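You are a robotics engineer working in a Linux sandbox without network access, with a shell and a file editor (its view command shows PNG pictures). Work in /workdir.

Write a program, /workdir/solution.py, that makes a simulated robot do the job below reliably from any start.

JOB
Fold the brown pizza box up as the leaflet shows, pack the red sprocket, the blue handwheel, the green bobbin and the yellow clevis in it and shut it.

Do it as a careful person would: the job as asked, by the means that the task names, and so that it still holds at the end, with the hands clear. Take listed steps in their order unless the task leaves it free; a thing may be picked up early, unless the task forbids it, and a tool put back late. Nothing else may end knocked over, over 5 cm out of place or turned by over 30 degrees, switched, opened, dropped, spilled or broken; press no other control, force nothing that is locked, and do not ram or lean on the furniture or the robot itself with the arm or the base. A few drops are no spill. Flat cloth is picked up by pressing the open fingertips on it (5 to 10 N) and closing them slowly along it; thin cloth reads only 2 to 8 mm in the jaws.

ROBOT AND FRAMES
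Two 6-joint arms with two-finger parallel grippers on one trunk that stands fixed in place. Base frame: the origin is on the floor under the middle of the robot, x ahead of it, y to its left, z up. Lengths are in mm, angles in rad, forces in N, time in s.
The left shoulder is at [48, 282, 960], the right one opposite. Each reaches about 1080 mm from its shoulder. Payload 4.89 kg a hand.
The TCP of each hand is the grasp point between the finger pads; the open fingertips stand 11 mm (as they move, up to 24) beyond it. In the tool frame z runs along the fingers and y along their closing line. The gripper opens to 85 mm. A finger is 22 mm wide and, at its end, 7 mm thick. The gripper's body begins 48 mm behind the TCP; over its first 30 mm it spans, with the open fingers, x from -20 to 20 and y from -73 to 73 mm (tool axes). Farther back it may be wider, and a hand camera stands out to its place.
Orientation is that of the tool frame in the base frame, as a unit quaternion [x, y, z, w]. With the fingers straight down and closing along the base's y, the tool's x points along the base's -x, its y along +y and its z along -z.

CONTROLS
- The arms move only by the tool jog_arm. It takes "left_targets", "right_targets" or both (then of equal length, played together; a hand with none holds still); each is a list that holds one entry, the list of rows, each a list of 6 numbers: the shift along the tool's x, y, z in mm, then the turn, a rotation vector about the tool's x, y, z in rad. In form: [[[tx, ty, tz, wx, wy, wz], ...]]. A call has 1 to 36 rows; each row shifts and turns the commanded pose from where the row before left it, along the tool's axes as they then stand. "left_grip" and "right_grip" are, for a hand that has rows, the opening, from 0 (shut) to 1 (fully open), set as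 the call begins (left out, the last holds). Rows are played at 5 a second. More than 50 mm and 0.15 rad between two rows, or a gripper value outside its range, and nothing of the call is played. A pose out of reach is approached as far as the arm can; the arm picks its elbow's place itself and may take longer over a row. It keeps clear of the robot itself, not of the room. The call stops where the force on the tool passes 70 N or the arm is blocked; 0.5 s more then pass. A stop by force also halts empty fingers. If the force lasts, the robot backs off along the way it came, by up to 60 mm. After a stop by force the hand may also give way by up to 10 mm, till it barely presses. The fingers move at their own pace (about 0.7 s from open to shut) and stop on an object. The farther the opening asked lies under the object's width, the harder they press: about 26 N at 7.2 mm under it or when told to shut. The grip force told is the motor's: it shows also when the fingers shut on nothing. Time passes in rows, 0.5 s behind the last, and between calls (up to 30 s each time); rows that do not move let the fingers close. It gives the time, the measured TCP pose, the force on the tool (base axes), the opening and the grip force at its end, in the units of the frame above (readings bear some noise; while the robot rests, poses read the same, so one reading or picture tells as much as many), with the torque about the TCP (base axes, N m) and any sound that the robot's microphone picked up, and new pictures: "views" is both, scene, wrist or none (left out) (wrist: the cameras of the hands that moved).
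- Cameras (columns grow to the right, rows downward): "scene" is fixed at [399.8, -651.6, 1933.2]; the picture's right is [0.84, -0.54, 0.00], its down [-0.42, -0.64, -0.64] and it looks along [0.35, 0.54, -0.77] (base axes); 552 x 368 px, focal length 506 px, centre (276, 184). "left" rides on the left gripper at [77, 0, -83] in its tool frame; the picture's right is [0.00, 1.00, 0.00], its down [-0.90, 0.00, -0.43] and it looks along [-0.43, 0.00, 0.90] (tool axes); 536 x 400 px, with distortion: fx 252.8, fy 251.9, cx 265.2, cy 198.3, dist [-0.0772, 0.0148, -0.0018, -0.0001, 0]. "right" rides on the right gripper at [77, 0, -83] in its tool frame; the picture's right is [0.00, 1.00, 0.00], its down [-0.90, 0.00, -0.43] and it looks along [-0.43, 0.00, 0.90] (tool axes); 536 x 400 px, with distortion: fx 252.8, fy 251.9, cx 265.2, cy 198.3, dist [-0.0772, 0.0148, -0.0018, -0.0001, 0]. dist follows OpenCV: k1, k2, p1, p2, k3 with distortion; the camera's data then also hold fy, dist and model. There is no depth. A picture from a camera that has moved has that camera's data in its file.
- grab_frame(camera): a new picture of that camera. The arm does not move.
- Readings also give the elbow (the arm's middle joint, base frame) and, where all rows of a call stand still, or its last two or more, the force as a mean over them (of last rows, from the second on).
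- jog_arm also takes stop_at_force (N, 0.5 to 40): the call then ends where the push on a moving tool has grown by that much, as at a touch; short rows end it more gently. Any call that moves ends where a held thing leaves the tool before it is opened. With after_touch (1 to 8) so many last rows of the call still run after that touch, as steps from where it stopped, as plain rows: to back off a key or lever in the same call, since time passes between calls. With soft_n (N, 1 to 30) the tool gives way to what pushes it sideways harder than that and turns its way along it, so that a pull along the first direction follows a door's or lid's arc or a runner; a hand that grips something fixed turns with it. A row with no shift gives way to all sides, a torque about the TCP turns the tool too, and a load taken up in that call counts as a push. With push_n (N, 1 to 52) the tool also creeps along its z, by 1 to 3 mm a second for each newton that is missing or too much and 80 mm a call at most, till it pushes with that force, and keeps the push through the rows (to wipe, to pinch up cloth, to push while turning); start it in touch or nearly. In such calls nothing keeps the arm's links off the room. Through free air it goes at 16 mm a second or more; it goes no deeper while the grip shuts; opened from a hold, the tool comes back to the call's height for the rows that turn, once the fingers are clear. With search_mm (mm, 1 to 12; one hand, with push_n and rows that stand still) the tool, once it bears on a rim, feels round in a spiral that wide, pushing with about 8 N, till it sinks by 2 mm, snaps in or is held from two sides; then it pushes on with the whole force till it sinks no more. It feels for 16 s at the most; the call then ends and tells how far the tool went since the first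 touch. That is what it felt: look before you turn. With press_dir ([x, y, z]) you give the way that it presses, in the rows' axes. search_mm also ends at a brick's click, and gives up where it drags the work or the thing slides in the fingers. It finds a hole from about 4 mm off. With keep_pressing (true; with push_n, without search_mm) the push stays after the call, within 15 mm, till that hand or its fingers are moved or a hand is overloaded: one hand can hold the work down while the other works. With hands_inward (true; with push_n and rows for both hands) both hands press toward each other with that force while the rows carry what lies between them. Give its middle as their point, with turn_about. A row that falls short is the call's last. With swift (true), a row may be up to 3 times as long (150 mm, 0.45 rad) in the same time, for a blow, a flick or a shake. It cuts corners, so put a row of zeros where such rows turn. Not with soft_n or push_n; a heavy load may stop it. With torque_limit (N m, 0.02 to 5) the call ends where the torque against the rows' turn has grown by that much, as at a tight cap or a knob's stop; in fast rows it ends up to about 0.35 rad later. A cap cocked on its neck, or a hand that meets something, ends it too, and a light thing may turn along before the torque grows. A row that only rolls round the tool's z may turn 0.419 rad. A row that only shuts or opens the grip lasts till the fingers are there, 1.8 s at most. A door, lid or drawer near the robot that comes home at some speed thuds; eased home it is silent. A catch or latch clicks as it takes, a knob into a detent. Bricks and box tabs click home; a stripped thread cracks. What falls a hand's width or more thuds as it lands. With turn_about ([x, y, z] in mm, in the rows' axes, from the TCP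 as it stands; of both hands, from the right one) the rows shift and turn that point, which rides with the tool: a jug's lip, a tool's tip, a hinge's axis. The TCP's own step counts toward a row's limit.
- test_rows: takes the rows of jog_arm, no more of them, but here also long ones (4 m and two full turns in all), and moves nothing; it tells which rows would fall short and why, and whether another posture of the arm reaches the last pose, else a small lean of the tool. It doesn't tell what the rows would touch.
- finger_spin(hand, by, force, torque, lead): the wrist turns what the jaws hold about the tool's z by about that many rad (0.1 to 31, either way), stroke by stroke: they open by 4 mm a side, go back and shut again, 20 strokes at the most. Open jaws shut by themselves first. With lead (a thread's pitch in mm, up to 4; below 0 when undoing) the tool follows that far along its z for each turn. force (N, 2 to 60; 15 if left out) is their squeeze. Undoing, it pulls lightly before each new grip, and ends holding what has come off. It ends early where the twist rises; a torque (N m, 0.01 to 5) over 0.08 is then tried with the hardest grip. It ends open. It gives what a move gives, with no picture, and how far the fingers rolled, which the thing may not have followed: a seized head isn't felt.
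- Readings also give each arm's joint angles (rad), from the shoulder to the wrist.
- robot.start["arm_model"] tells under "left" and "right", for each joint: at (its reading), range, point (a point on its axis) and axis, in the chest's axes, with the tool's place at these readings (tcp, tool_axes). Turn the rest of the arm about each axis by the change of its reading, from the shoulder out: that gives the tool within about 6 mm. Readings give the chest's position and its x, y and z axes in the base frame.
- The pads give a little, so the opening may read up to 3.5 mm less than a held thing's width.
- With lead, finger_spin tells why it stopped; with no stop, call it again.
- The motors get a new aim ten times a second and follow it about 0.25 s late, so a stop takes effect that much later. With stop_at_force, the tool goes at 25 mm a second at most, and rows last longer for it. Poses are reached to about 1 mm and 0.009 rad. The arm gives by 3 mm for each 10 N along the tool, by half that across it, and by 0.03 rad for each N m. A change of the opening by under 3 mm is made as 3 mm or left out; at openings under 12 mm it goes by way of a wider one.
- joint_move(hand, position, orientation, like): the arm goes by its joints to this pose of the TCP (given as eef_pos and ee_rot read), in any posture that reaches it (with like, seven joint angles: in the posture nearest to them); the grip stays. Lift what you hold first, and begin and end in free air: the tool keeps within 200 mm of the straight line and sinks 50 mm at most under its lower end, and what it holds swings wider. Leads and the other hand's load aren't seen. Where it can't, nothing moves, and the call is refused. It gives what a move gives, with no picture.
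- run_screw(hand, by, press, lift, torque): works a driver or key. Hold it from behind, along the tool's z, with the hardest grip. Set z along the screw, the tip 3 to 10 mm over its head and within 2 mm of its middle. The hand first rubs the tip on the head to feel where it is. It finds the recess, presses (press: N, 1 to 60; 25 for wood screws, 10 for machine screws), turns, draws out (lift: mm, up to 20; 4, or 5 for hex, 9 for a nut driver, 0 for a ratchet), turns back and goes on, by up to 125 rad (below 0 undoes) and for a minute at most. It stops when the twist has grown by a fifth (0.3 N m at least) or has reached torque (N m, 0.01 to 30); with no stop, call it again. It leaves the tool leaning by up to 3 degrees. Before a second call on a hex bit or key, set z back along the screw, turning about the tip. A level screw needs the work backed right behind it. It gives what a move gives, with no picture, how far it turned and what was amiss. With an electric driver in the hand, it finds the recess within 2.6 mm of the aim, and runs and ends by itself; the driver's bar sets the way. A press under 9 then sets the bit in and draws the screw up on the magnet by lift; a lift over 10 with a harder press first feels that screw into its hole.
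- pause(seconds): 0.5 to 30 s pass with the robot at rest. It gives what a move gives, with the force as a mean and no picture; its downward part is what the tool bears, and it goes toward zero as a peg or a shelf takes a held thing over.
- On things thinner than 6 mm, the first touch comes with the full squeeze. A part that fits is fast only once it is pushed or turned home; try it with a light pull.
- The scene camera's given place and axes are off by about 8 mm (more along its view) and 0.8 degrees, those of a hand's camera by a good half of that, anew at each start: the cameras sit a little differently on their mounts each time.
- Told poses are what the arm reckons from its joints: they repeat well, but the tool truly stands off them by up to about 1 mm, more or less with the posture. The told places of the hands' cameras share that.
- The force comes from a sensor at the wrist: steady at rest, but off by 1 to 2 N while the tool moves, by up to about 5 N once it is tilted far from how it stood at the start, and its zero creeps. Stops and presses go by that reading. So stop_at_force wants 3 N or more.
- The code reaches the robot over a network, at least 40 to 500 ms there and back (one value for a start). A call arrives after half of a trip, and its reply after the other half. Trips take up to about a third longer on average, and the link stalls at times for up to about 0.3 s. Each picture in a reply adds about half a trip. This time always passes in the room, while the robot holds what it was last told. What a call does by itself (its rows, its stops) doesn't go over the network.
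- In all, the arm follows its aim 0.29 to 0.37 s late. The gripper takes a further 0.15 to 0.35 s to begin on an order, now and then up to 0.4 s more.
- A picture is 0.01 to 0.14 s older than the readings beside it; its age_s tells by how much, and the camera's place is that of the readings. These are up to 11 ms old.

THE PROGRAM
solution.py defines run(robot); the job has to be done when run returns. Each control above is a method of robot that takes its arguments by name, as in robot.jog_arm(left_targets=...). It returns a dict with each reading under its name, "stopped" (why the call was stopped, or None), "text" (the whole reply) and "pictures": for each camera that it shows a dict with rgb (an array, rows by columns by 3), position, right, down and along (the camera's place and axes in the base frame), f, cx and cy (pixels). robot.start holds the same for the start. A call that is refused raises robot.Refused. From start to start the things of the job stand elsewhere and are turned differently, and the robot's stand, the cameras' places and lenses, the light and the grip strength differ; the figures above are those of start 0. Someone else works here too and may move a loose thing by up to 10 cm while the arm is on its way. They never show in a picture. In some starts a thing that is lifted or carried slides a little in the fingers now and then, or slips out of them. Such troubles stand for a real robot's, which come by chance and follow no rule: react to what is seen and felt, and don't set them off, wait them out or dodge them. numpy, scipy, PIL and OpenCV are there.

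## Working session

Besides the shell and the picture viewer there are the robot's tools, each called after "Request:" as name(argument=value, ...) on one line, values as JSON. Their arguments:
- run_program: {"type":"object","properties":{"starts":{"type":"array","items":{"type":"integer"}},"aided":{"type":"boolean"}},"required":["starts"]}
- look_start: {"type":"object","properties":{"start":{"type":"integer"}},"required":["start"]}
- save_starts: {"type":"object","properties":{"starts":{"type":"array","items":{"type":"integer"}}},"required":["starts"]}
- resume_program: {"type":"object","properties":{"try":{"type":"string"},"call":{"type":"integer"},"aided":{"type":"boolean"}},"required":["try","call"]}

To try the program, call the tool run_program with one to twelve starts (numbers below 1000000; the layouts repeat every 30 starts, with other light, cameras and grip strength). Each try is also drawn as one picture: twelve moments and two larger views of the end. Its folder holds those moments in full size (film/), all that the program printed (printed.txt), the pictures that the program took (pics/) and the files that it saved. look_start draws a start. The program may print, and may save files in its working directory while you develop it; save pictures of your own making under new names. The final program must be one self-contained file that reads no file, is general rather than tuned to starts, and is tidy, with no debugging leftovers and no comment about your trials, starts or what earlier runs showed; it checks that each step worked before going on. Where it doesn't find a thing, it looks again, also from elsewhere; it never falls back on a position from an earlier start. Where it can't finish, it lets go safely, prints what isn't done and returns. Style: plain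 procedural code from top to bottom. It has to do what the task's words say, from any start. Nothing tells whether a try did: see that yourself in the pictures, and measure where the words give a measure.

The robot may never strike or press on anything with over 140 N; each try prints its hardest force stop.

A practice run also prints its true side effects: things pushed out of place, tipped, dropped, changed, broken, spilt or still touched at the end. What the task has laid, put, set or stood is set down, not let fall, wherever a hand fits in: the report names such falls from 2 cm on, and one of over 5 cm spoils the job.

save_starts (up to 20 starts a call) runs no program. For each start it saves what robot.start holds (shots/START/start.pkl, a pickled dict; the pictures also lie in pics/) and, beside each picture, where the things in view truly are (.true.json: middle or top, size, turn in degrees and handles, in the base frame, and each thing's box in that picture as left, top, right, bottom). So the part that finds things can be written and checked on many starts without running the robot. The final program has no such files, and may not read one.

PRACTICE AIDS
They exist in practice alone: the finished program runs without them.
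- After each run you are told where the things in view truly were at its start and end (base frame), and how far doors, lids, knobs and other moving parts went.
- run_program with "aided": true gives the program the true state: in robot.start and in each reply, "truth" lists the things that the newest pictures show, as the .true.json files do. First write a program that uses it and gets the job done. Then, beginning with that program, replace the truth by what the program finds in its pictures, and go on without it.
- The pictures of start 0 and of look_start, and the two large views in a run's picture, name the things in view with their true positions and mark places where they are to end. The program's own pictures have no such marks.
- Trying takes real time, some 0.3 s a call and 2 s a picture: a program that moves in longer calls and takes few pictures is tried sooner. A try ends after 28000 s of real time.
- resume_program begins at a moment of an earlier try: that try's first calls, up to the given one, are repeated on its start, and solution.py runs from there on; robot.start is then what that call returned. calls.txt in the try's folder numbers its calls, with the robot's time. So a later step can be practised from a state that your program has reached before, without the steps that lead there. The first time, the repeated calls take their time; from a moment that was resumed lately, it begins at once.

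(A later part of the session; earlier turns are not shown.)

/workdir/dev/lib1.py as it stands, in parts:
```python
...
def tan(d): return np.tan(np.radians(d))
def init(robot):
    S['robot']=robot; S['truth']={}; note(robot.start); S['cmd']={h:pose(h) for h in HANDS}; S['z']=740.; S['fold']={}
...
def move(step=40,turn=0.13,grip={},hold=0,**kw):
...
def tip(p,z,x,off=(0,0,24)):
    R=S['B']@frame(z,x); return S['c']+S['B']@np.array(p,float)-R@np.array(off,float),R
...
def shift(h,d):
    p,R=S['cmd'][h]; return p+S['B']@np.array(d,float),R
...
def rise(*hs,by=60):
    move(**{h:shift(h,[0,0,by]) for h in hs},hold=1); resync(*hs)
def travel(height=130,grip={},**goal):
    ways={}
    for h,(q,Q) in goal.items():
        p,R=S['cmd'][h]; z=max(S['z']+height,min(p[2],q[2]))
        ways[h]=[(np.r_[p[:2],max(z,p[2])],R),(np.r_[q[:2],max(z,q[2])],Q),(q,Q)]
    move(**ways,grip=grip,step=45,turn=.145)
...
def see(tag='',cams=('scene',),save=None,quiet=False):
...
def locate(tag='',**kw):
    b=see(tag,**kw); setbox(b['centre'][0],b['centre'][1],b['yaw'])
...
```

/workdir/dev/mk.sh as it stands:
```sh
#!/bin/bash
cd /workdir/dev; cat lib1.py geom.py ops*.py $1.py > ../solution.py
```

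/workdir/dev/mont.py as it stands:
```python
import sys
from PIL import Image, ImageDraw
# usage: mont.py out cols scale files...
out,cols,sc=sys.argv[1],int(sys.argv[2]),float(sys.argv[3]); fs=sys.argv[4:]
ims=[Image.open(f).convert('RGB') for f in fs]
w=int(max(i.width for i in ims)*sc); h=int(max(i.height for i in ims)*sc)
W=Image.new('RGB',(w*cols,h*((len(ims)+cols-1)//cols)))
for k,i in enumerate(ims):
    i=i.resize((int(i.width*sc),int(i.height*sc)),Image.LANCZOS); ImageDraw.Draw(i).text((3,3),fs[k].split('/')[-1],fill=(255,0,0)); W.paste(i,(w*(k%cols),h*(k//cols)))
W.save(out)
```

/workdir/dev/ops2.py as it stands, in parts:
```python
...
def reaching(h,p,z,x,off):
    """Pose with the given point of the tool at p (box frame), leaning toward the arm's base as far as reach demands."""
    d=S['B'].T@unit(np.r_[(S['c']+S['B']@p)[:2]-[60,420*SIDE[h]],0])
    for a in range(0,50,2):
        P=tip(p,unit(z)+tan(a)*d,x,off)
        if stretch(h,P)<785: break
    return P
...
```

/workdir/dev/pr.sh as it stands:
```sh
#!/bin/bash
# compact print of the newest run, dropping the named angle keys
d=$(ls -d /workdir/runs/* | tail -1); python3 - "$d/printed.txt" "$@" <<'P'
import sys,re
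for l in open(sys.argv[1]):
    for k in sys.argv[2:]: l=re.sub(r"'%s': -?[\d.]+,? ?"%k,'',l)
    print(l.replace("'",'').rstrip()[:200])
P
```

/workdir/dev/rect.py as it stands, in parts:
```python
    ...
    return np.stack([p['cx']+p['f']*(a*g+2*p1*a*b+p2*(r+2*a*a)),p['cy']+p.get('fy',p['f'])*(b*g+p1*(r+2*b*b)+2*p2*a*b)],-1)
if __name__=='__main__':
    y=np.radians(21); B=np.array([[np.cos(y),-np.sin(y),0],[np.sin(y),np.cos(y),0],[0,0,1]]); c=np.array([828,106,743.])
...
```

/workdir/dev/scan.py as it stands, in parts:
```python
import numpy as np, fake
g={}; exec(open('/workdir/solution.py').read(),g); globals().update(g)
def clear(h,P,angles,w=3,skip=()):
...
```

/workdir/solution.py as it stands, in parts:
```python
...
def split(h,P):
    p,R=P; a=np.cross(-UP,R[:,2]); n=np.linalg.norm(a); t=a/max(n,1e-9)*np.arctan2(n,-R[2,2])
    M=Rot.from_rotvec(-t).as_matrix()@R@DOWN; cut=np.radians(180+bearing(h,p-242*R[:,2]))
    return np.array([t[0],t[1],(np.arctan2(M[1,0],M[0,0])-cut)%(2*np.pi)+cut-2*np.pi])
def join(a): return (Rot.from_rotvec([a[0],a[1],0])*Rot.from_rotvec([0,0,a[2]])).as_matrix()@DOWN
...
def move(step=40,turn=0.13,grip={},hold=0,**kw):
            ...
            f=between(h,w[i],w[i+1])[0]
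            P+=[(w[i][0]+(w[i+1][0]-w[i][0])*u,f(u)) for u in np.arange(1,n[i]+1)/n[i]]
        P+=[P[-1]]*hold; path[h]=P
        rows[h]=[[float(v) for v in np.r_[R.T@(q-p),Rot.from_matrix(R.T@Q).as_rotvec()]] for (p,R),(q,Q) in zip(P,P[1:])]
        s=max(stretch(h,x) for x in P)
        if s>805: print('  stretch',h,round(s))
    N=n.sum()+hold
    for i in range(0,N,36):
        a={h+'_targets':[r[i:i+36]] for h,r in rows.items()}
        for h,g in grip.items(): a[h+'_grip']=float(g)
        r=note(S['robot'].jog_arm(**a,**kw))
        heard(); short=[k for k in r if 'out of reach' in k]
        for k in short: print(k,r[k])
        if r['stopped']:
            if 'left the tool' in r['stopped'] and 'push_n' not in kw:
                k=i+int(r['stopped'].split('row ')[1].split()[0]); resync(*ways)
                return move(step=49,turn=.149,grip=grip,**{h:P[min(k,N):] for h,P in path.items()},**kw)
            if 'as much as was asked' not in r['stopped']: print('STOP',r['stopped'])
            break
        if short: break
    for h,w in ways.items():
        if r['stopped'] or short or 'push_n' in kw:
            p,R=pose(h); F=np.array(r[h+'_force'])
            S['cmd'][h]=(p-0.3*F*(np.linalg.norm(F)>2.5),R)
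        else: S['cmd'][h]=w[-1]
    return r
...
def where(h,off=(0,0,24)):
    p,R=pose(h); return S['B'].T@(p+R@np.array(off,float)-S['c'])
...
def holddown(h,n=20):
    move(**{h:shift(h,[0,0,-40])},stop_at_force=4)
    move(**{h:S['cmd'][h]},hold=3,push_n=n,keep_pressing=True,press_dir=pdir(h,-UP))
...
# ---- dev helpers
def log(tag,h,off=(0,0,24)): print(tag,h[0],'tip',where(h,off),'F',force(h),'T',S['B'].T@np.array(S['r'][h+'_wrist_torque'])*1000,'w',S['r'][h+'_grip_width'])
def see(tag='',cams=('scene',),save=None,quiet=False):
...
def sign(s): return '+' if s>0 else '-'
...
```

```bash
cd /workdir; dev/pr.sh wt iw fw rfe lfe lbe rbe ls rs | sed -n 2,38p
```

```text
holder r tip [-53.4 -92.   57.8] F [-1.8  3.4 17.6] T [238.4 -94.2  30. ] w 0.0
fork l tip [ 65.7  17.6 158.3] F [0.8 0.8 0.6] T [11.6 89.8 10. ] w 84.7
   {rlw: 68.4, l: 30.6, lf: 68.6, llw: 68.5} [740.0, 177.0, 742.0] 91.0 0
  free {rlw: 68.4, l: 30.5, lf: 68.6, llw: 68.5} [741.0, 178.0, 741.0] 91.0 0
in l tip [ 42.7  17.3 158.1] F [ 3.9 -0.7  0.1] T [31.4 79.5 80. ] w 85.1
in r tip [-93.9  -7.3 158. ] F [-4.4  0.3  0.6] T [-11.  -59.8   0. ] w 0.0
   {rlw: 93.2, l: 29.2, lf: 68.6, bw: 90.4, llw: 105.2} [746.0, 173.0, 741.0] 91.0 0
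down l tip [ 43.3  -6.3 130.4] F [ 3.2 -0.2  0.9] T [ 71.9 108.8  40. ] w 85.1
down r tip [-93.9 -30.6 129.5] F [-3.2 -0.5 -0.6] T [10.5 29.8  0. ] w 0.0
   {rlw: 92.9, l: 43.3, lf: 68.6, llw: 103.5} [745.0, 174.0, 741.0] 91.0 0
down l tip [ 43.5 -20.1 104.1] F [ 2.6 -0.9  1.7] T [112.3 128.1  20. ] w 85.1
down r tip [-93.7 -43.9 102.5] F [-3.2  0.2  0. ] T [20.9 49.6 10. ] w 0.0
   {rlw: 93.5, l: 55.5, lf: 68.6, llw: 103.7} [744.0, 174.0, 741.0] 91.0 0
down l tip [ 43.3 -27.8  79.2] F [ 2.8 -1.3  4.1] T [ 83.7 208.6  80. ] w 85.6
down r tip [-93.6 -51.1  76.6] F [-3.5  0.1 -2.1] T [ 1. 60. 30.] w 0.0
   {rlw: 93.8, l: 67.0, lf: 68.6, llw: 103.9} [744.0, 174.0, 741.0] 91.0 0
  wings in {rlw: 86.9, l: 65.1, bw: 90.2, llw: 86.9} [743.0, 180.0, 741.0] 91.0 0
stop r tip [-10.6  98.7  35.2] F [-0.4  1.3 -0.4] T [-10.7 -39.8   0. ] w 84.7
   {rlw: 86.8, l: 62.2, lf: 68.6, bw: 90.0, llw: 86.7} [746.0, 179.0, 741.0] 91.0 0
outside l tip [ 15.5 -88.3  85.1] F [-0.1  0.4  0.1] T [ 19.6 -20.3  40. ] w 70.0
   {rlw: 87.1, l: 73.2, lf: 68.6, bw: 90.4, llw: 87.1} [746.0, 179.0, 741.0] 91.0 0
pushed l tip [ 16.1 -66.4  86. ] F [ 0.5 -3.1  0.5] T [-31.2 -69.5 -60. ] w 70.4
   {rlw: 87.1, l: 72.9, bw: 88.8, llw: 87.1} [746.0, 180.0, 741.0] 91.0 0
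down l tip [ 15.9 -70.2  75.4] F [-0.2 -1.   0.7] T [-38.2 100.7 -40. ] w 70.8
   {rlw: 87.2, l: 75.1, bw: 89.9, llw: 87.2} [746.0, 180.0, 741.0] 91.0 0
down l tip [ 15.6 -72.1  67.2] F [ 0.6 -0.7  0.1] T [-37.7 130.7 -40. ] w 70.8
   {rlw: 87.3, l: 77.8, bw: 90.2, llw: 87.3} [746.0, 180.0, 741.0] 91.0 0
down l tip [ 15.7 -73.9  59.3] F [ 0.3 -1.8  0.4] T [ 21.9 109.6 -30. ] w 70.4
   {rlw: 87.4, l: 80.4, bw: 90.4, llw: 87.3} [746.0, 179.0, 741.0] 91.0 0
  flap off {rlw: 87.4, l: 80.5, bw: 90.5, llw: 87.3} [747.0, 179.0, 741.0] 91.0 0
press l tip [ -1.1 -67.6  65.5] F [-0.  -0.5  0.2] T [70.3 18.8 30. ] w 0.0
   {rlw: 87.5, l: 85.5, bw: 90.3, llw: 87.5} [747.0, 179.0, 741.0] 91.0 0
press l tip [ -0.8 -68.   57.8] F [-0.3 -0.8  0.8] T [ 19.5 -30.3  30. ] w 0.0
   {rlw: 87.6, l: 87.9, bw: 90.3, llw: 87.6} [747.0, 179.0, 741.0] 91.0 0
press l tip [ -0.9 -68.2  53.2] F [-0.1 -1.3  1.2] T [100.5  28.3  20. ] w 0.0
   {rlw: 87.7, l: 89.4, bw: 90.3, llw: 87.7} [747.0, 179.0, 741.0] 91.0 0
press l tip [ -0.7 -67.8  50.3] F [ 0.3 -0.4  2.1] T [91.2 68.4 10. ] w 0.0
```

```bash
cd /workdir
sed -n 290,322p runs/028_start0/calls.txt | tr '\n' ';'; cd dev; cat > e21.py <<'E'
def run(robot):
    init(robot); locate('start')
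    move(right=[shift('right',[0,25,0]),shift('right',[-100,25,200])],step=25)
    travel(right=tip([-175,-150,70],[.5,.45,-.8],[-1,-.3,0]),height=200); see('front',cams=('right',),save='f0')
    def press(z): return reaching('left',np.array([0,-68,z]),[-tan(10),0,-1],[0,1,0],(0,0,24))
    move(left=press(105),grip={'left':0},step=15)
    for z in (72,66,60,56,52):
        move(left=press(z),step=3,hold=2); see('press',cams=('right',),save='f%d'%z)
    rise('left',by=100); see('shut')
E
./mk.sh e21; python3 fake.py -v 615 176 | cut -c1-200
```

```text
290 643.3 s grab_frame;291 645.7 s jog_arm;292 645.7 s grab_frame;293 647.9 s jog_arm;294 648.0 s grab_frame;295 649.8 s jog_arm;296 649.8 s grab_frame;297 651.4 s jog_arm;298 651.5 s grab_frame;299 653.0 s jog_arm;300 653.1 s grab_frame;301 655.9 s jog_arm;302 655.9 s grab_frame;303 657.7 s jog_arm;304 662.4 s jog_arm;305 662.5 s grab_frame;306 664.3 s jog_arm;307 664.4 s grab_frame;308 665.9 s jog_arm;309 666.0 s grab_frame;310 667.4 s jog_arm;311 667.5 s grab_frame;312 668.8 s jog_arm;313 668.9 s grab_frame;314 677.5 s pause;315 679.0 s jog_arm;316 679.1 s grab_frame;317 680.7 s jog_arm;318 706.3 s pause;319 706.3 s grab_frame;320 710.1 s jog_arm;321 710.2 s grab_frame;== edge 615.0 y0 176.0 rows 90
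378 move gap 420 r j3 0.79 err 0 jump 0.07 room 299;  
379 travel gap 423 r j3 -0.20 err 163 jump 0.36 room 11;  <<<
381 move gap 168 l j3 0.87 err 0 jump 0.05 room 137;  <<<
383 move gap 148 l j7 0.98 err 0 jump 0.01 room 84;  <<<
384 rise gap 159 l j7 0.98 err 0 jump 0.07 room 117;  <<<
```

```bash
cd /workdir/dev; cat > e21.py <<'E'
def run(robot):
    init(robot); locate('start')
    move(right=[shift('right',[0,25,0]),shift('right',[-100,25,200])],step=25)
    def look(n): 
        travel(left=tip([60,-125,90],[-.25,0,-1],[.7,-.7,0]),grip={'left':1},height=130); see('front',cams=('left',),save=n)
    def press(z): return reaching('left',np.array([0,-68,z]),[-tan(10),0,-1],[0,1,0],(0,0,24))
    look('f0')
    for z in (66,58,52):
        travel(left=press(90),grip={'left':0},height=130); move(left=press(z),step=3,hold=2); rise('left',by=50); look('f%d'%z)
E
./mk.sh e21; python3 fake.py -v 615 176 | cut -c1-200
```

```text
== edge 615.0 y0 176.0 rows 192
378 move gap 420 r j3 0.79 err 0 jump 0.07 room 299;  
382 look gap 423 l j6 0.66 err 0 jump 0.12 room 86;  
384 travel gap 439 l j6 0.66 err 0 jump 0.15 room 91;  
384 move gap 439 l j7 0.98 err 0 jump 0.01 room 84;  
384 rise gap 439 l j7 0.98 err 0 jump 0.05 room 109;  
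384 look gap 439 l j6 0.66 err 0 jump 0.15 room 86;  
```

Request:
resume_program(try="028_start0", call=302, aided=true)

```text
start 0: the program ran to its end; ended at 706 s after 19 calls; force stops 0; side effects: none; picture: runs/029_start0/film.png
truly, at the start (base frame, mm): brown pizza box middle [828.0, 106.0, 741.0], turned 21.0 degrees; red sprocket middle [967.0, -289.0, 750.0], turned 73.0 degrees; brown pizza box inside top [828.0, 107.0, 743.0], turned 21.0 degrees; blue handwheel middle [742.0, -170.0, 751.0], turned 142.0 degrees; green bobbin middle [941.0, -170.0, 752.0], turned -124.0 degrees; yellow clevis middle [814.0, -189.0, 750.0], turned 65.0 degrees; brown pizza box left back ear middle [677.0, 177.0, 741.0], turned to 0.0 degrees (shut 90.0, open 0.0); brown pizza box left lid wing middle [643.0, 292.0, 741.0], turned to 0.0 degrees (shut 90.0, open 0.0); brown pizza box back wall middle [785.0, 219.0, 741.0], turned to -0.0 degrees (shut 90.0, open 0.0); brown pizza box lid middle [743.0, 327.0, 741.0], turned to 0.0 degrees (shut 90.0, open 0.0); brown pizza box left side middle [720.0, 64.0, 741.0], turned to 0.0 degrees (shut 90.0, open 0.0); brown pizza box lid flap middle [703.0, 431.0, 741.0], turned to 0.0 degrees (shut 90.0, open 0.0); brown pizza box right lid wing middle [841.0, 368.0, 741.0], turned to 0.0 degrees (shut 90.0, open 0.0); brown pizza box right back ear middle [893.0, 260.0, 741.0], turned to 0.0 degrees (shut 90.0, open 0.0); brown pizza box right side middle [937.0, 147.0, 741.0], turned to 0.0 degrees (shut 90.0, open 0.0); brown pizza box left front ear middle [764.0, -50.0, 741.0], turned to -0.0 degrees (shut 90.0, open 0.0)
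truly, at the end (base frame, mm): brown pizza box middle [747.0, 179.0, 741.0], turned 91.0 degrees; green bobbin middle [865.0, -234.0, 752.0], turned -129.0 degrees; brown pizza box wall top middle [840.0, 182.0, 791.0], turned to 81.8 degrees (shut 90.0, open 0.0); brown pizza box lid flap middle [833.0, 181.0, 771.0], turned to 90.7 degrees (shut 90.0, open 0.0); brown pizza box front wall middle [843.0, 182.0, 766.0], turned to 89.5 degrees (shut 90.0, open 0.0); brown pizza box inner wall middle [836.0, 182.0, 767.0], turned to 97.3 degrees (shut 90.0, open 0.0); brown pizza box right lid wing middle [743.0, 267.0, 771.0], turned to 87.7 degrees (shut 90.0, open 0.0); brown pizza box right side middle [744.0, 271.0, 766.0], turned to 89.1 degrees (shut 90.0, open 0.0); brown pizza box lid middle [742.0, 179.0, 791.0], turned to 89.6 degrees (shut 90.0, open 0.0); brown pizza box left lid wing middle [747.0, 92.0, 771.0], turned to 87.7 degrees (shut 90.0, open 0.0); brown pizza box left side middle [749.0, 87.0, 766.0], turned to 89.1 degrees (shut 90.0, open 0.0); brown pizza box back wall middle [650.0, 177.0, 766.0], turned to 90.4 degrees (shut 90.0, open 0.0); box leaflet middle [1187.0, 405.0, 873.0], turned -89.0 degrees; gear leaflet middle [1177.0, -60.0, 873.0], turned -90.0 degrees
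truly, parts that move: brown pizza box left back ear turns from 90 (shut) to 0 (open) degrees: 0 at the start, 0 to 90 on the way, 90 at the end; brown pizza box left lid wing turns from 90 (shut) to 0 (open) degrees: 0 at the start, 0 to 105.2 on the way, 87.7 at the end; brown pizza box back wall turns from 90 (shut) to 0 (open) degrees: -0 at the start, -0 to 90.5 on the way, 90.4 at the end; brown pizza box lid turns from 90 (shut) to 0 (open) degrees: 0 at the start, -0.7 to 89.6 on the way, 89.6 at the end; brown pizza box left side turns from 90 (shut) to 0 (open) degrees: 0 at the start, 0 to 89.1 on the way, 89.1 at the end; brown pizza box lid flap turns from 90 (shut) to 0 (open) degrees: 0 at the start, 0 to 108.3 on the way, 90.7 at the end; brown pizza box right lid wing turns from 90 (shut) to 0 (open) degrees: 0 at the start, 0 to 93.8 on the way, 87.7 at the end; brown pizza box right back ear turns from 90 (shut) to 0 (open) degrees: 0 at the start, 0 to 90 on the way, 90 at the end
  start {'bw': 90.5, 'lbe': 90.0, 'wt': 81.8, 'rbe': 90.0, 'iw': 97.3, 'fw': 89.5, 'l': 80.5, 'llw': 87.3, 'rlw': 87.4, 'ls': 88.7} [747.0, 179.0, 741.0] 91.0 0 
  front {'wt': 81.8, 'iw': 97.3, 'fw': 89.5, 'l': 80.5, 'llw': 87.3, 'rlw': 87.4, 'ls': 88.7, 'rs': 88.8, 'lf': 95.6} [747.0, 179.0, 741.0] 91.0 0 
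  front {'wt': 81.8, 'iw': 97.3, 'fw': 89.5, 'l': 85.2, 'llw': 87.5, 'rlw': 87.5, 'ls': 88.9, 'rs': 88.9, 'lf': 93.8} [747.0, 179.0, 741.0] 91.0 0 
  front {'wt': 81.8, 'iw': 97.3, 'fw': 89.5, 'l': 87.6, 'llw': 87.6, 'rlw': 87.6, 'ls': 89.0, 'rs': 89.0, 'lf': 92.2} [747.0, 179.0, 741.0] 91.0 0 
  front {'wt': 81.8, 'iw': 97.3, 'fw': 89.5, 'l': 89.6, 'llw': 87.7, 'rlw': 87.7, 'ls': 89.1, 'rs': 89.1, 'lf': 90.7} [747.0, 179.0, 741.0] 91.0 0
```

```bash
cd /workdir
python3 dev/mont.py /tmp/a.png 5 0.56 $(for s in $(seq 0 29); do ls shots/$s/pics/*scene.png; done)
```

```text
(no output)
```

View /tmp/a.png

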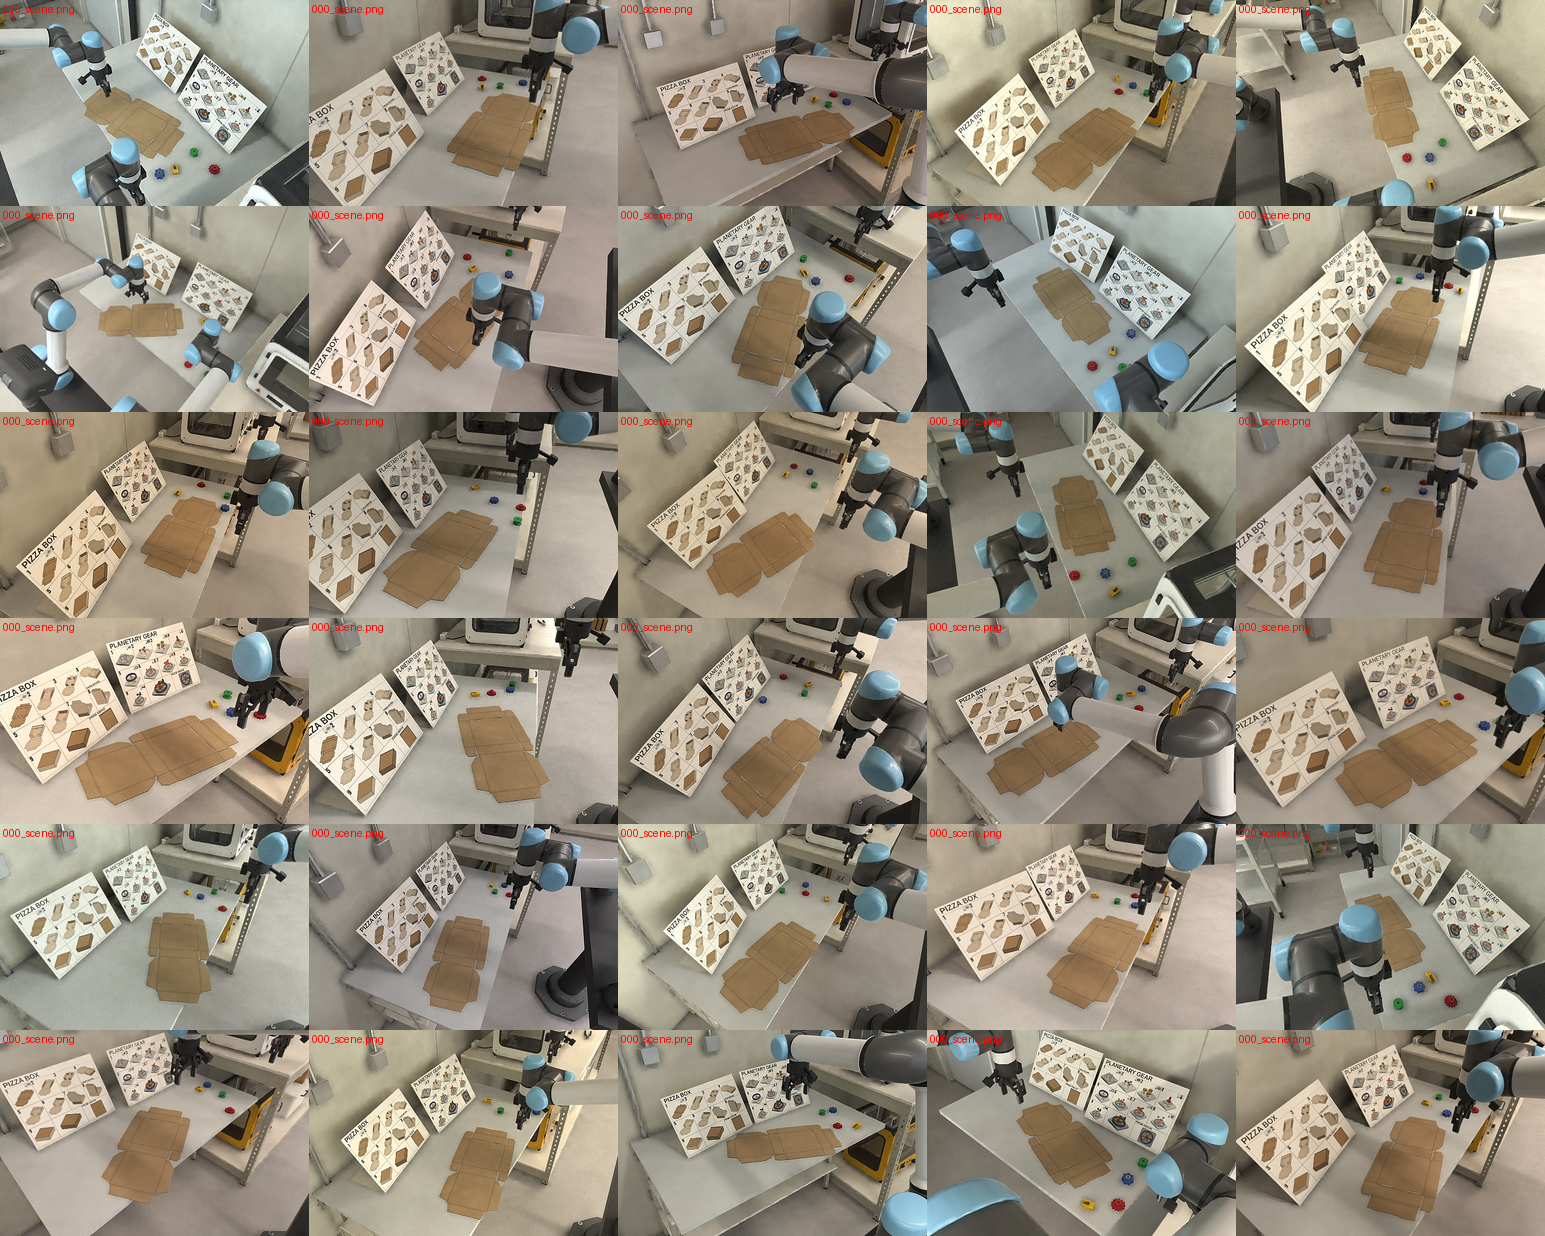

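```bash
mkdir -p /workdir/src && cd /workdir/src && cat > a_core.py <<'E'
"""Fold the pizza box, pack the four parts in it and shut it.

Lengths are in mm, angles in degrees.  The box frame has its origin on the table under the middle of the
box's floor, y toward the lid and z up.  The box is worked on with its lid toward the robot, so that +x is
the left arm's side.  A pose is a pair (position, rotation matrix) in the robot's base frame.
"""
import cv2
import numpy as np
from scipy.spatial.transform import Rotation

HANDS = ('left', 'right')
SIDE = {'left': 1, 'right': -1}
OTHER = {'left': 'right', 'right': 'left'}
UP = np.array([0., 0., 1.])
FINGERS_DOWN = np.diag([-1., 1., -1.])
TIP = (0, 0, 24)      # the end of the shut fingers in the tool frame
STRETCH = 785         # the longest comfortable way from shoulder to wrist
S = {}                # what is known of the robot and the things


class Trouble(Exception):
    """A step did not go as it should."""


# ---------------------------------------------------------------- small geometry

def sin(a):
    return np.sin(np.radians(a))


def cos(a):
    return np.cos(np.radians(a))


def tan(a):
    return np.tan(np.radians(a))


def wrap(a):
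    return (a + 180) % 360 - 180


def unit(v):
    return np.array(v, float) / np.linalg.norm(v)


def turned(axis, angle):
    return cv2.Rodrigues(unit(axis) * np.radians(angle))[0]


def frame(z, x):
    """The rotation with this z axis whose x axis is nearest to x."""
    z = unit(z)
    x = unit(x - z * (z @ x))
    return np.column_stack([x, np.cross(z, x), z])


def set_box(x, y, yaw):
    S['c'], S['B'], S['yaw'] = np.array([x, y, S['table']]), turned(UP, yaw), yaw


def world(p):
    return S['c'] + np.array(p, float) @ S['B'].T


def in_box(p):
    return (np.array(p, float) - S['c']) @ S['B']


# ---------------------------------------------------------------- poses of the hands

def tip_length(width):
    """How far the fingertips stand beyond the TCP at this opening."""
    return 24 - 13 * (width / 85) ** 2.7


def from_shoulder(h, p):
    return np.array([p[0] - 60, p[1] - 420 * SIDE[h], 0])


def bearing(h, p):
    """The heading of the arm's plane when its wrist is at p."""
    d = from_shoulder(h, p)
    return np.degrees(np.arctan2(d[1], d[0]) + SIDE[h] * np.arcsin(min(1, 134 / np.linalg.norm(d))))


def stretch(h, pose):
    """The distance from the shoulder to the first wrist joint."""
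    p, R = pose
    wrist = p - 242 * R[:, 2]
    w = from_shoulder(h, wrist) + UP * (wrist[2] - 960)
    return np.linalg.norm(w + 100 * unit(np.cross(np.cross(UP, w), R[:, 2])))


def at(p, z, x, point=TIP):
    """The pose that puts this point of the tool at p, with the tool's axes z and x (all in the box frame)."""
    R = S['B'] @ frame(z, x)
    return world(p) - R @ point, R


def reaching(h, p, z, x, point=TIP):
    """The same, but leaning toward the shoulder as far as the arm's reach demands."""
    away = unit(from_shoulder(h, world(p))) @ S['B']
    for lean in range(0, 56, 2):
        pose = at(p, unit(z) + tan(lean) * away, x, point)
        if stretch(h, pose) < STRETCH:
            break
    return pose


def moved(pose, d):
    return pose[0] + S['B'] @ d, pose[1]


def shifted(h, d):
    return moved(S['aim'][h], d)


def measured(h):
    r = S['reply']
    return np.array(r[h + '_eef_pos'], float), Rotation.from_quat(r[h + '_ee_rot']).as_matrix()


def fingertip(h, point=TIP):
    p, R = measured(h)
    return p + R @ point


def opening(h):
    return S['reply'][h + '_grip_width']


def lean_and_spin(h, pose):
    """A hand's attitude as a lean (two numbers) and a spin, counted so that the last joint stays in its range."""
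    p, R = pose
    axis = np.cross(-UP, R[:, 2])
    size = np.linalg.norm(axis)
    lean = axis / max(size, 1e-9) * np.arctan2(size, -R[2, 2])
    M = Rotation.from_rotvec(-lean).as_matrix() @ R @ FINGERS_DOWN
    limit = np.radians(180 + bearing(h, p - 242 * R[:, 2]))
    return np.array([lean[0], lean[1], (np.arctan2(M[1, 0], M[0, 0]) - limit) % (2 * np.pi) + limit - 2 * np.pi])


def turning(h, a, b):
    """The attitudes between two poses as a function of 0..1, and the size of the turn in rad."""
    direct = Rotation.from_matrix(a[1].T @ b[1]).as_rotvec()
    first = lean_and_spin(h, a)
    change = lean_and_spin(h, b) - first
    if np.linalg.norm(direct) < .7 and abs(change[2]) < 3:
        return lambda u: a[1] @ Rotation.from_rotvec(direct * u).as_matrix(), np.linalg.norm(direct)

    def attitude(u):
        x, y, spin = first + change * u
        return (Rotation.from_rotvec([x, y, 0]) * Rotation.from_rotvec([0, 0, spin])).as_matrix() @ FINGERS_DOWN
    return attitude, np.hypot(change[0], change[1]) + abs(change[2])


# ---------------------------------------------------------------- moving

def note(reply):
    S['reply'] = reply
    S['heard'] += reply.get('heard') or ''
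    return reply


def wait(seconds):
    note(S['robot'].pause(seconds=seconds))


def take_stand(hands):
    """Make the hands' aims what they now are, allowing for the give of the arm."""
    for h in hands:
        p, R = measured(h)
        force = np.array(S['reply'][h + '_force'])
        S['aim'][h] = (p - .3 * force * (np.linalg.norm(force) > 2.5), R)


def move(ways, step=40, turn=.13, grip=None, rest=0, **options):
    """Take each hand through its pose or list of poses, in rows of at most step mm and turn rad.

    grip gives openings in mm, rest a number of still rows at the end.  Returns whether a touch ended the move.
    """
    ways = {h: [S['aim'][h]] + (w if isinstance(w, list) else [w]) for h, w in ways.items()}
    paths = {h: [w[0]] for h, w in ways.items()}
    for i in range(1, max(len(w) for w in ways.values())):
        legs = {h: (w[min(i, len(w)) - 1], w[min(i, len(w) - 1)]) for h, w in ways.items()}
        turns = {h: turning(h, a, b) for h, (a, b) in legs.items()}
        n = int(np.ceil(max(max(np.linalg.norm(b[0] - a[0]) / step, turns[h][1] / turn, 1e-3) for h, (a, b) in legs.items())))
        for h, (a, b) in legs.items():
            paths[h] += [(a[0] + (b[0] - a[0]) * u, turns[h][0](u)) for u in np.arange(1, n + 1) / n]
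    for path in paths.values():
        path += [path[-1]] * rest
    done, total = 0, len(path) - 1
    while done < total:
        call = {h + '_grip': min(1., width / 85) for h, width in (grip or {}).items()}
        for h, path in paths.items():
            poses = [S['aim'][h]] + path[done + 1:done + 37]
            call[h + '_targets'] = [[np.r_[R.T @ (q - p), Rotation.from_matrix(R.T @ Q).as_rotvec()].tolist()
                                     for (p, R), (q, Q) in zip(poses, poses[1:])]]
            S['aim'][h] = poses[-1]
        try:
            reply = note(S['robot'].jog_arm(**call, **options))
        except S['robot'].Refused as refusal:
            take_stand(paths)
            raise Trouble('a move was refused: %s' % refusal)
        stop = reply['stopped'] or next((key for key in reply if 'out of reach' in key), '')
        if stop or 'push_n' in options:
            take_stand(paths)
        if 'as much as was asked' in stop:
            return True
        if 'left the tool' in stop and not S['carrying']:
            done += int(stop.split('row ')[1].split()[0])
            return move({h: path[min(done, total):] for h, path in paths.items()}, 49, .149, grip, **options)
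        if stop:
            raise Trouble(stop)
        done += 36
    return False


def travel(goals, height=150, grip=None):
    """Go up to this height over the table, across, and down to the goals."""
    ways = {}
    for h, (q, Q) in goals.items():
        p, R = S['aim'][h]
        z = max(S['table'] + height, min(p[2], q[2]))
        ways[h] = [(np.r_[p[:2], max(z, p[2])], R), (np.r_[q[:2], max(z, q[2])], Q), (q, Q)]
    move(ways, 45, .145, grip)


def set_grip(h, width):
    move({h: S['aim'][h]}, grip={h: width}, rest=3)


def downward(h):
    return (-UP @ S['aim'][h][1]).tolist()


def touch(h, way, step=40):
    """Move by way (box frame) until the hand meets something."""
    if not move({h: shifted(h, way)}, step, stop_at_force=4):
        raise Trouble('the %s hand found nothing to touch' % h)


def press(h, force):
    """Come down on what lies under the fingertips and keep pressing on it."""
    touch(h, [0, 0, -40])
    move({h: S['aim'][h]}, rest=3, push_n=force, keep_pressing=True, press_dir=downward(h))


def hold_down(h, p, out, back, camera=None, force=25):
    """Hold the box down at p with the shut fingers, leaning outward and back to leave room for the other hand."""
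    s = SIDE[h]
    pose = reaching(h, np.add(p, [0, 0, 22]), [-s * tan(out), -tan(back), -1], camera or [s, 0, 0])
    travel({h: pose}, grip={h: 0})
    press(h, force)


def lift(hands, by):
    move({h: shifted(h, [0, 0, by]) for h in hands}, rest=1)
    take_stand(hands)
E
cat > b_model.py <<'E'


# ---------------------------------------------------------------- the box

def blank():
    """The panels of the blank: name -> (parent, a point on the crease, the crease's axis, flat outline)."""
    def mirrored(half):
        return half + [(-x, y) for x, y in half[::-1]]
    panels = {
        'floor': (None, None, None, mirrored([(91.5, -96.5), (91.5, 96.5)])),
        'front': ('floor', (0, -96.5), (-1, 0), mirrored([(91, -96.5), (91, -145.5)])),
        'top': ('front', (0, -145.5), (-1, 0), mirrored([(88, -145.5), (88, -152.2)])),
        'inner': ('top', (0, -152.2), (-1, 0), mirrored([(87, -152.2), (85, -200)])),
        'back': ('floor', (0, 96.5), (1, 0), mirrored([(91, 96.5), (91, 145.6)])),
        'lid': ('back', (0, 145.6), (1, 0), mirrored([(86.8, 145.6), (86.8, 328.6)])),
        'flap': ('lid', (0, 328.6), (1, 0), mirrored([(81, 328.6), (72, 368.7)]))}
    for h, s in SIDE.items():
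        for name, parent, (x, y), axis, outline in (
                ('side', 'floor', (91.5, 0), (0, -s), [(91.5, -93.2), (140.6, -93.2), (140.6, 93.2), (91.5, 93.2)]),
                ('front ear', h + ' side', (0, -93.2), (-1, 0), [(93.5, -93.2), (93.5, -151), (127, -151), (139, -139), (139, -93.2)]),
                ('back ear', h + ' side', (0, 93.2), (1, 0), [(93.5, 93.2), (93.5, 148), (127, 148), (139, 136), (139, 93.2)]),
                ('wing', 'lid', (86.8, 0), (0, -s), [(86.8, 152), (105, 160), (119, 177), (125.3, 197), (125.3, 305), (86.8, 321)])):
            panels[h + ' ' + name] = (parent, (s * x, y), axis, [(s * u, v) for u, v in outline])
    return panels


PANELS = blank()
CARD = 3              # its thickness
OVERHANG = 117        # the table's edge lies this far behind the middle of the floor while the tray is folded


def folded(angles):
    """The rotation and shift of each panel (box frame) at these crease angles."""
    placed = {'floor': (np.eye(3), np.zeros(3))}
    for name, (parent, point, axis, _) in PANELS.items():
        if parent:
            R, t = placed[parent]
            Q, hinge = turned([*axis, 0], angles.get(name, 0)), np.array([*point, CARD / 2])
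            placed[name] = (R @ Q, R @ (hinge - Q @ hinge) + t)
    return placed


def distance_from_blank(p, centre, yaw):
    """How far a point of the table lies from the flat blank at this place."""
    q = tuple((np.r_[np.subtract(p[:2], centre[:2]), 0] @ turned(UP, yaw))[:2])
    return -max(cv2.pointPolygonTest(np.float32(panel[3]), q, True) for panel in PANELS.values())
E
cat > d_steps.py <<'E'


# ---------------------------------------------------------------- bringing the blank to the table's edge

def feel_table():
    """Touch the table's front edge and its top with the right hand, away from the blank and the parts."""
    def room(y):
        spots = [(x, y) for x in range(520, 760, 20)]
        return min([distance_from_blank(p, S['c'], S['yaw']) for p in spots] +
                   [np.linalg.norm(part[:2] - p) - 25 for part in S['parts'].values() for p in spots])
    y = max(range(-300, 120, 10), key=lambda y: min(room(y), 60) - abs(y + 150) / 100)
    toward = S['B'][0]
    travel({'right': (np.array([500, y, S['table'] + 14]), FINGERS_DOWN)}, grip={'right': 0})
    touch('right', toward * 230)
    S['edge'] = fingertip('right')[0] + 11
    move({'right': [shifted('right', -15 * toward), shifted('right', 30 * UP - 15 * toward), shifted('right', 30 * UP + 28 * toward)]})
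    touch('right', -40 * UP, 3)
    S['table'] = fingertip('right')[2]
    set_box(*S['c'][:2], S['yaw'])


def clear_way(places):
    """Whether the blank keeps off the parts at all of these places (x, y, yaw)."""
    return all(distance_from_blank(part, place, place[2]) > 45 for part in S['parts'].values() for place in places)


def turning_place():
    """The nearest place along the table's edge at which the blank can be turned without meeting a part."""
    x, yaws = S['edge'] + OVERHANG, S['yaw'] + wrap(90 - S['yaw']) * np.linspace(0, 1, 20)
    for y in range(170, 460, 10):
        if clear_way([(x, y, yaw) for yaw in yaws]):
            break
    return x, y


def working_place():
    x = S['edge'] + OVERHANG
    beside = [part[1] for part in S['parts'].values() if part[0] < x + 240]
    return x, max([170] + [y + 200 for y in beside])


def drag(goal):
    """Slide the box over the table under the left hand's fingertips."""
    way = in_box([*goal, S['table']])
    spot = np.array([0, 30., 25])
    R = min((reaching('left', p, -UP, -S['B'][0])[1] for p in (spot, spot + way)), key=lambda R: -R[2, 2])
    travel({'left': (world(spot) - R @ TIP, R)}, grip={'left': 0})
    touch('left', [0, 0, -40])
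    move({'left': S['aim']['left']}, rest=2, push_n=14, press_dir=downward('left'))
    move({'left': shifted('left', way * 1.05)}, 8, push_n=14, press_dir=downward('left'))


def swing():
    """Turn the blank's lid toward the robot: one hand pins the floor, the other pushes a wing's edge."""
    turn = wrap(90 - S['yaw'])
    pusher = 'left' if turn > 0 else 'right'
    s = SIDE[pusher]

    def beside_wing(angle, x, z):
        Q = turned(UP, angle)
        return reaching(pusher, Q @ [s * x, 255, z], -UP, Q @ [0, 1, 0], (0, 0, 24))
    pin = reaching(OTHER[pusher], [0, 0, 25], unit(from_shoulder(OTHER[pusher], S['c'])) @ S['B'] * tan(15) - UP, -S['B'][0])
    travel({OTHER[pusher]: pin, pusher: beside_wing(0, 152, 25)}, grip={h: 0 for h in HANDS})
    press(OTHER[pusher], 8)
    over_table = world([s * 152, 255, 0])[0] > S['edge'] + 15
    if over_table:
        touch(pusher, [0, 0, -35])
    else:
        move({pusher: beside_wing(0, 152, -18)}, 10)
    angles = np.linspace(0, turn, int(abs(turn) / 3) + 2)
    if over_table:
        move({pusher: [beside_wing(a, 132.3, in_box(fingertip(pusher))[2]) for a in angles]}, 20, push_n=3, press_dir=downward(pusher))
    else:
        move({pusher: [beside_wing(a, 132.3, -18) for a in angles]}, 20)
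    move({pusher: shifted(pusher, turned(UP, turn) @ [s * 20, 0, 0])})


# ---------------------------------------------------------------- folding the tray

def buckle_sides():
    """Squeeze the flat sides' edges between both hands, so that the sides rise off the table."""
    point, level = (-11, 0, 20), {h: 0 for h in HANDS}

    def both(path):
        return {h: [at([SIDE[h] * x, 0, z + level[h]], -UP, [SIDE[h], 0, 0], point) for x, z in path] for h in HANDS}
    travel({h: way[0] for h, way in both([(150, 12)]).items()}, grip={h: 60 for h in HANDS})
    for h in HANDS:
        touch(h, [0, 0, -20], 3)
        level[h] = in_box(fingertip(h, point))[2]
        lift([h], 4)
    arc = [(91.5 + 49 * cos(a) - squeeze, 49 * sin(a) * (1 - a / 170))
           for a, squeeze in [(10, 9), (18, 8), (28, 6), (38, 4), (50, 2), (60, 2)]]
    move(both([(147, .2), (138, .2), (137, 3), (131.5, 3.5)] + arc), 1.5)
    move(both([(150, 22)]), 6, rest=1)
    S['fold'].update({'left side': 20, 'right side': 20})


def fold_side(h):
    """Push a side far past upright and hold it there, so that it springs back to upright."""
    s, point = SIDE[h], (-11, 0, 24)

    def finger(x, z, lean=0):
        return reaching(h, [s * x, -10, z], [-s * sin(lean), 0, -cos(lean)], [s, 0, 0], point)

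    def on_side(a):
        lean = np.clip(a - 70, 0, 20)
        gap = 1.5 + 22 * max(0, sin(a - 180 + lean))
        return finger(91.5 + 38 * cos(a) + gap * sin(a), 1.5 + 38 * sin(a) - gap * cos(a), lean)
    hold_down(OTHER[h], [-s * 25, -30, CARD], 25, 10 if s > 0 else 0)
    travel({h: finger(150, 5)}, grip={h: 0})
    move({h: [finger(137, 6), finger(130, 17), finger(120, 27)] + [on_side(a) for a in [*range(60, 146, 10), 146]]}, 6)
    wait(7)
    move({h: [on_side(a) for a in range(146, 65, -15)] + [finger(118, 45), finger(118, 100)]}, 15)
    S['fold'][h + ' side'] = 82


def fold_ear(side, end):
    """Lead an ear round its crease with a fingertip, far past square, and hold it there."""
    s, e = SIDE[side], 1 if end == 'back' else -1
    h = side if end == 'back' else 'left'

    def on_ear(a, z=10):
        along, out = np.array([-s * sin(a), e * cos(a), 0]), np.array([s * cos(a), e * sin(a), 0])
        return reaching(h, [s * 91.5, e * 93.2, z] + 44 * along + 1.5 * out, -UP - tan(6) * out, e * out, (-11 * e, 0, 24))
    if end == 'back':
        hold_down(OTHER[h], [-s * 25, -30, CARD], 25, 10 if s > 0 else 0)
    else:
        hold_down('right', [-10, 30, CARD], 15, 30)
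    travel({h: on_ear(-32)}, grip={h: 0})
    move({h: [on_ear(a) for a in [*range(-20, 146, 10), 146]]}, 8)
    wait(5)
    move({h: [on_ear(a) for a in range(146, 60, -10)] + [on_ear(62), on_ear(62, 80)]}, 15)
    S['fold']['%s %s ear' % (side, end)] = 85


def square_sides():
    """Nudge both sides upright again; folding the ears has pulled them outward."""
    def both(x):
        return {h: reaching(h, [SIDE[h] * x, 20, 30], -UP, [SIDE[h], 0, 0], (-11, 0, 20)) for h in HANDS}
    travel(both(130), grip={h: 34 for h in HANDS})
    move(both(92), 6, rest=8)
    move(both(115), 6)
    S['fold'].update({'left side': 82, 'right side': 82})


def raise_front():
    """Tip the blank over the table's edge, get a finger under its front and fold the front wall up."""
    def finger(p):
        return reaching('left', p, [-sin(55), 0, -cos(55)], [-cos(55), 0, sin(55)], (11, 0, 24))

    def under_front(a, r=82):
        along, up = np.array([0, -cos(a), sin(a)]), np.array([0, sin(a), cos(a)])
        return finger([70, -96.5, 1.5] + r * along - up * (1.5 + 17 * cos(a) ** 2 + 7 * sin(a)))
    behind = in_box([S['edge'], S['c'][1], 0])[1] + 113
    travel({'right': at([0, behind, 15], [tan(15), 0, -1], [0, 1, 0]), 'left': finger([115, -165, 23])}, grip={h: 0 for h in HANDS})
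    move({'right': shifted('right', [0, -3, -46])}, 4, rest=2)
    move({'left': shifted('left', [-45, 0, 0])}, 8)
    move({'right': shifted('right', [0, 3, 46])}, 5)
    hold_down('right', [10, 42, CARD], 20, 22, [0, 1, 0])
    move({'left': [under_front(a) for a in range(30, 91, 6)]}, 8)
    wait(5)
    move({'left': [under_front(a) for a in range(90, 39, -10)] + [under_front(40, 120), finger([150, -160, 130])]}, 15)
    S['fold']['front'] = 50


def knee(front):
    """The crease of the inner wall, with the front wall at this angle."""
    return np.array([12, -96.5 - 49 * cos(front) - 6.7 * cos(front + 8), 1.5 + 49 * sin(front) + 6.7 * sin(front + 8)])


def pinch(h):
    """Shut the fingers on a panel."""
    set_grip(h, 0)
    if opening(h) < CARD / 2:
        raise Trouble('the %s hand missed the card' % h)


def curl_front():
    """Pinch the inner wall and bend it over toward the tray."""
    def on_inner(front, tilt, r=17):
        along = np.array([0, sin(tilt), cos(tilt)])
        return at(knee(front) + r * along, -along, [1, 0, 0])
    hold_down('right', [-34, 10, CARD], 33, 8)
    front = S['fold']['front']
    outside = [12, -115 - 103.5 * cos(front), min(66, 103.5 * sin(front) - 15)]
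    travel({'left': reaching('left', outside, -UP, [1, 0, 0], (0, 42.5, 11))}, grip={'left': 85})
    move({'left': on_inner(90, 0)}, 8)
    pinch('left')
    move({'left': [on_inner(*k) for k in [(80, 3), (70, 7), (60, 15), (54, 25), (52, 38), (52, 52)]]}, 4, .08)
    wait(5)
    move({'left': [on_inner(52, 30), on_inner(54, 10)]}, 6)
    set_grip('left', 45)
    move({'left': on_inner(54, 10, 75)})
    S['fold'].update(front=52, top=5, inner=46)


def lock_front():
    """Roll the inner wall down into the tray, then press on the wall's top and pinch it until its tabs click."""
    def hand(p, point=(0, -22.5, 22)):
        return reaching('left', p, -UP, [1, 0, 0], point)

    def on_inner(tilt):
        along, out, extra = np.array([0, sin(tilt), cos(tilt)]), np.array([0, -cos(tilt), sin(tilt)]), 7 * (tilt < 90)
        return hand(knee(86) + (34 + extra) * along + 1.5 * out - [0, extra, 0])

    def astride(width, y, z):
        return hand([12, y, z], (0, max(width, 10) / 2, 23))
    hold_down('right', [-34, 10, CARD], 33, 8)
    travel({'left': hand([12, -150, 115])}, grip={'left': 45})
    move({'left': hand([12, -150, 80])}, 15)
    move({'left': [hand([12, -110, 82]), hand([12, -85, 82]), on_inner(65)]}, 6)
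    move({'left': [on_inner(tilt) for tilt in (75, 85, 95, 105, 115, 124)]}, 4)
    for width, y, z in ((33, -103, 33), (24, -100, 25), (19, -99, 20)):
        move({'left': astride(width, y, z)}, 2, grip={'left': width}, rest=1)
    lift(['right'], 70)
    travel({'right': reaching('right', [-45, -92, 72], [tan(30), -tan(5), -1], [0, 1, 0])}, 80)
    press('right', 28)
    S['heard'] = ''
    for width in (14, 0):
        move({'left': astride(width, -98.5, 20)}, grip={'left': width}, rest=5)
    S['locked'] = 'click' in S['heard']
    set_grip('left', 30)
    S['fold'].update({'front': 90, 'top': 82, 'inner': 97, 'left side': 89, 'right side': 89, 'left front ear': 90, 'right front ear': 90})


# ---------------------------------------------------------------- folding the lid

def through(pose_at, keys, step=7):
    """The poses along a line through these sets of angles."""
    poses = []
    for a, b in zip(np.array(keys, float), np.array(keys[1:], float)):
        n = int(max(np.abs(b - a).max(), abs((b - a).sum())) / step) + 1
        poses += [pose_at(*(a + (b - a) * u)) for u in np.arange(1, n + 1) / n]
    return poses


def raise_back():
    """Lift the overhanging lid from below until the back wall stands."""
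    def under_lid(a, x=107, r=118, lower=0):
        along, up = np.array([0, cos(a), sin(a)]), np.array([0, -sin(a), cos(a)])
        p = [x, 96.5, 1.5] + r * along - up * (1.5 + lower + 17 * cos(a) ** 2 + 7 * sin(a))
        return at(p, [-sin(48), 0, -cos(48)], [-cos(48), 0, sin(48)], (11, 0, 24))
    hold_down('right', [0, -25, CARD], 25, 0)
    travel({'left': under_lid(-4, 150, lower=10)}, grip={'left': 0})
    move({'left': [under_lid(-4, lower=10)] + [under_lid(a) for a in range(0, 91, 6)]}, 12)
    wait(4)
    move({'left': [under_lid(a) for a in range(90, 19, -10)] + [under_lid(18, 160)]}, 20)
    S['fold'].update(back=34, lid=0)


def fold_by_pinch(h, name, spot, out, camera, bent, rest):
    """Pinch a panel at spot, coming from the direction out (both on the flat blank), and bend it far past square.

    bent and rest are the angles of back wall, lid and this panel at the height of the bend and when it is let go.
    """
    def holding(back, lid, angle, away=0):
        R, t = folded({'back': back, 'lid': lid, name: angle})[name]
        return at(R @ (np.array([*spot, CARD / 2]) + away * np.array([*out, 0])) + t, -R @ [*out, 0], R @ [*camera, 0])
    now = (S['fold']['back'], S['fold']['lid'], S['fold'][name])
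    hold_down(OTHER[h], [0, -26, CARD], 25, 0)
    travel({h: holding(*now, 55)}, 260, {h: 85})
    move({h: holding(*now, -7)}, 15)
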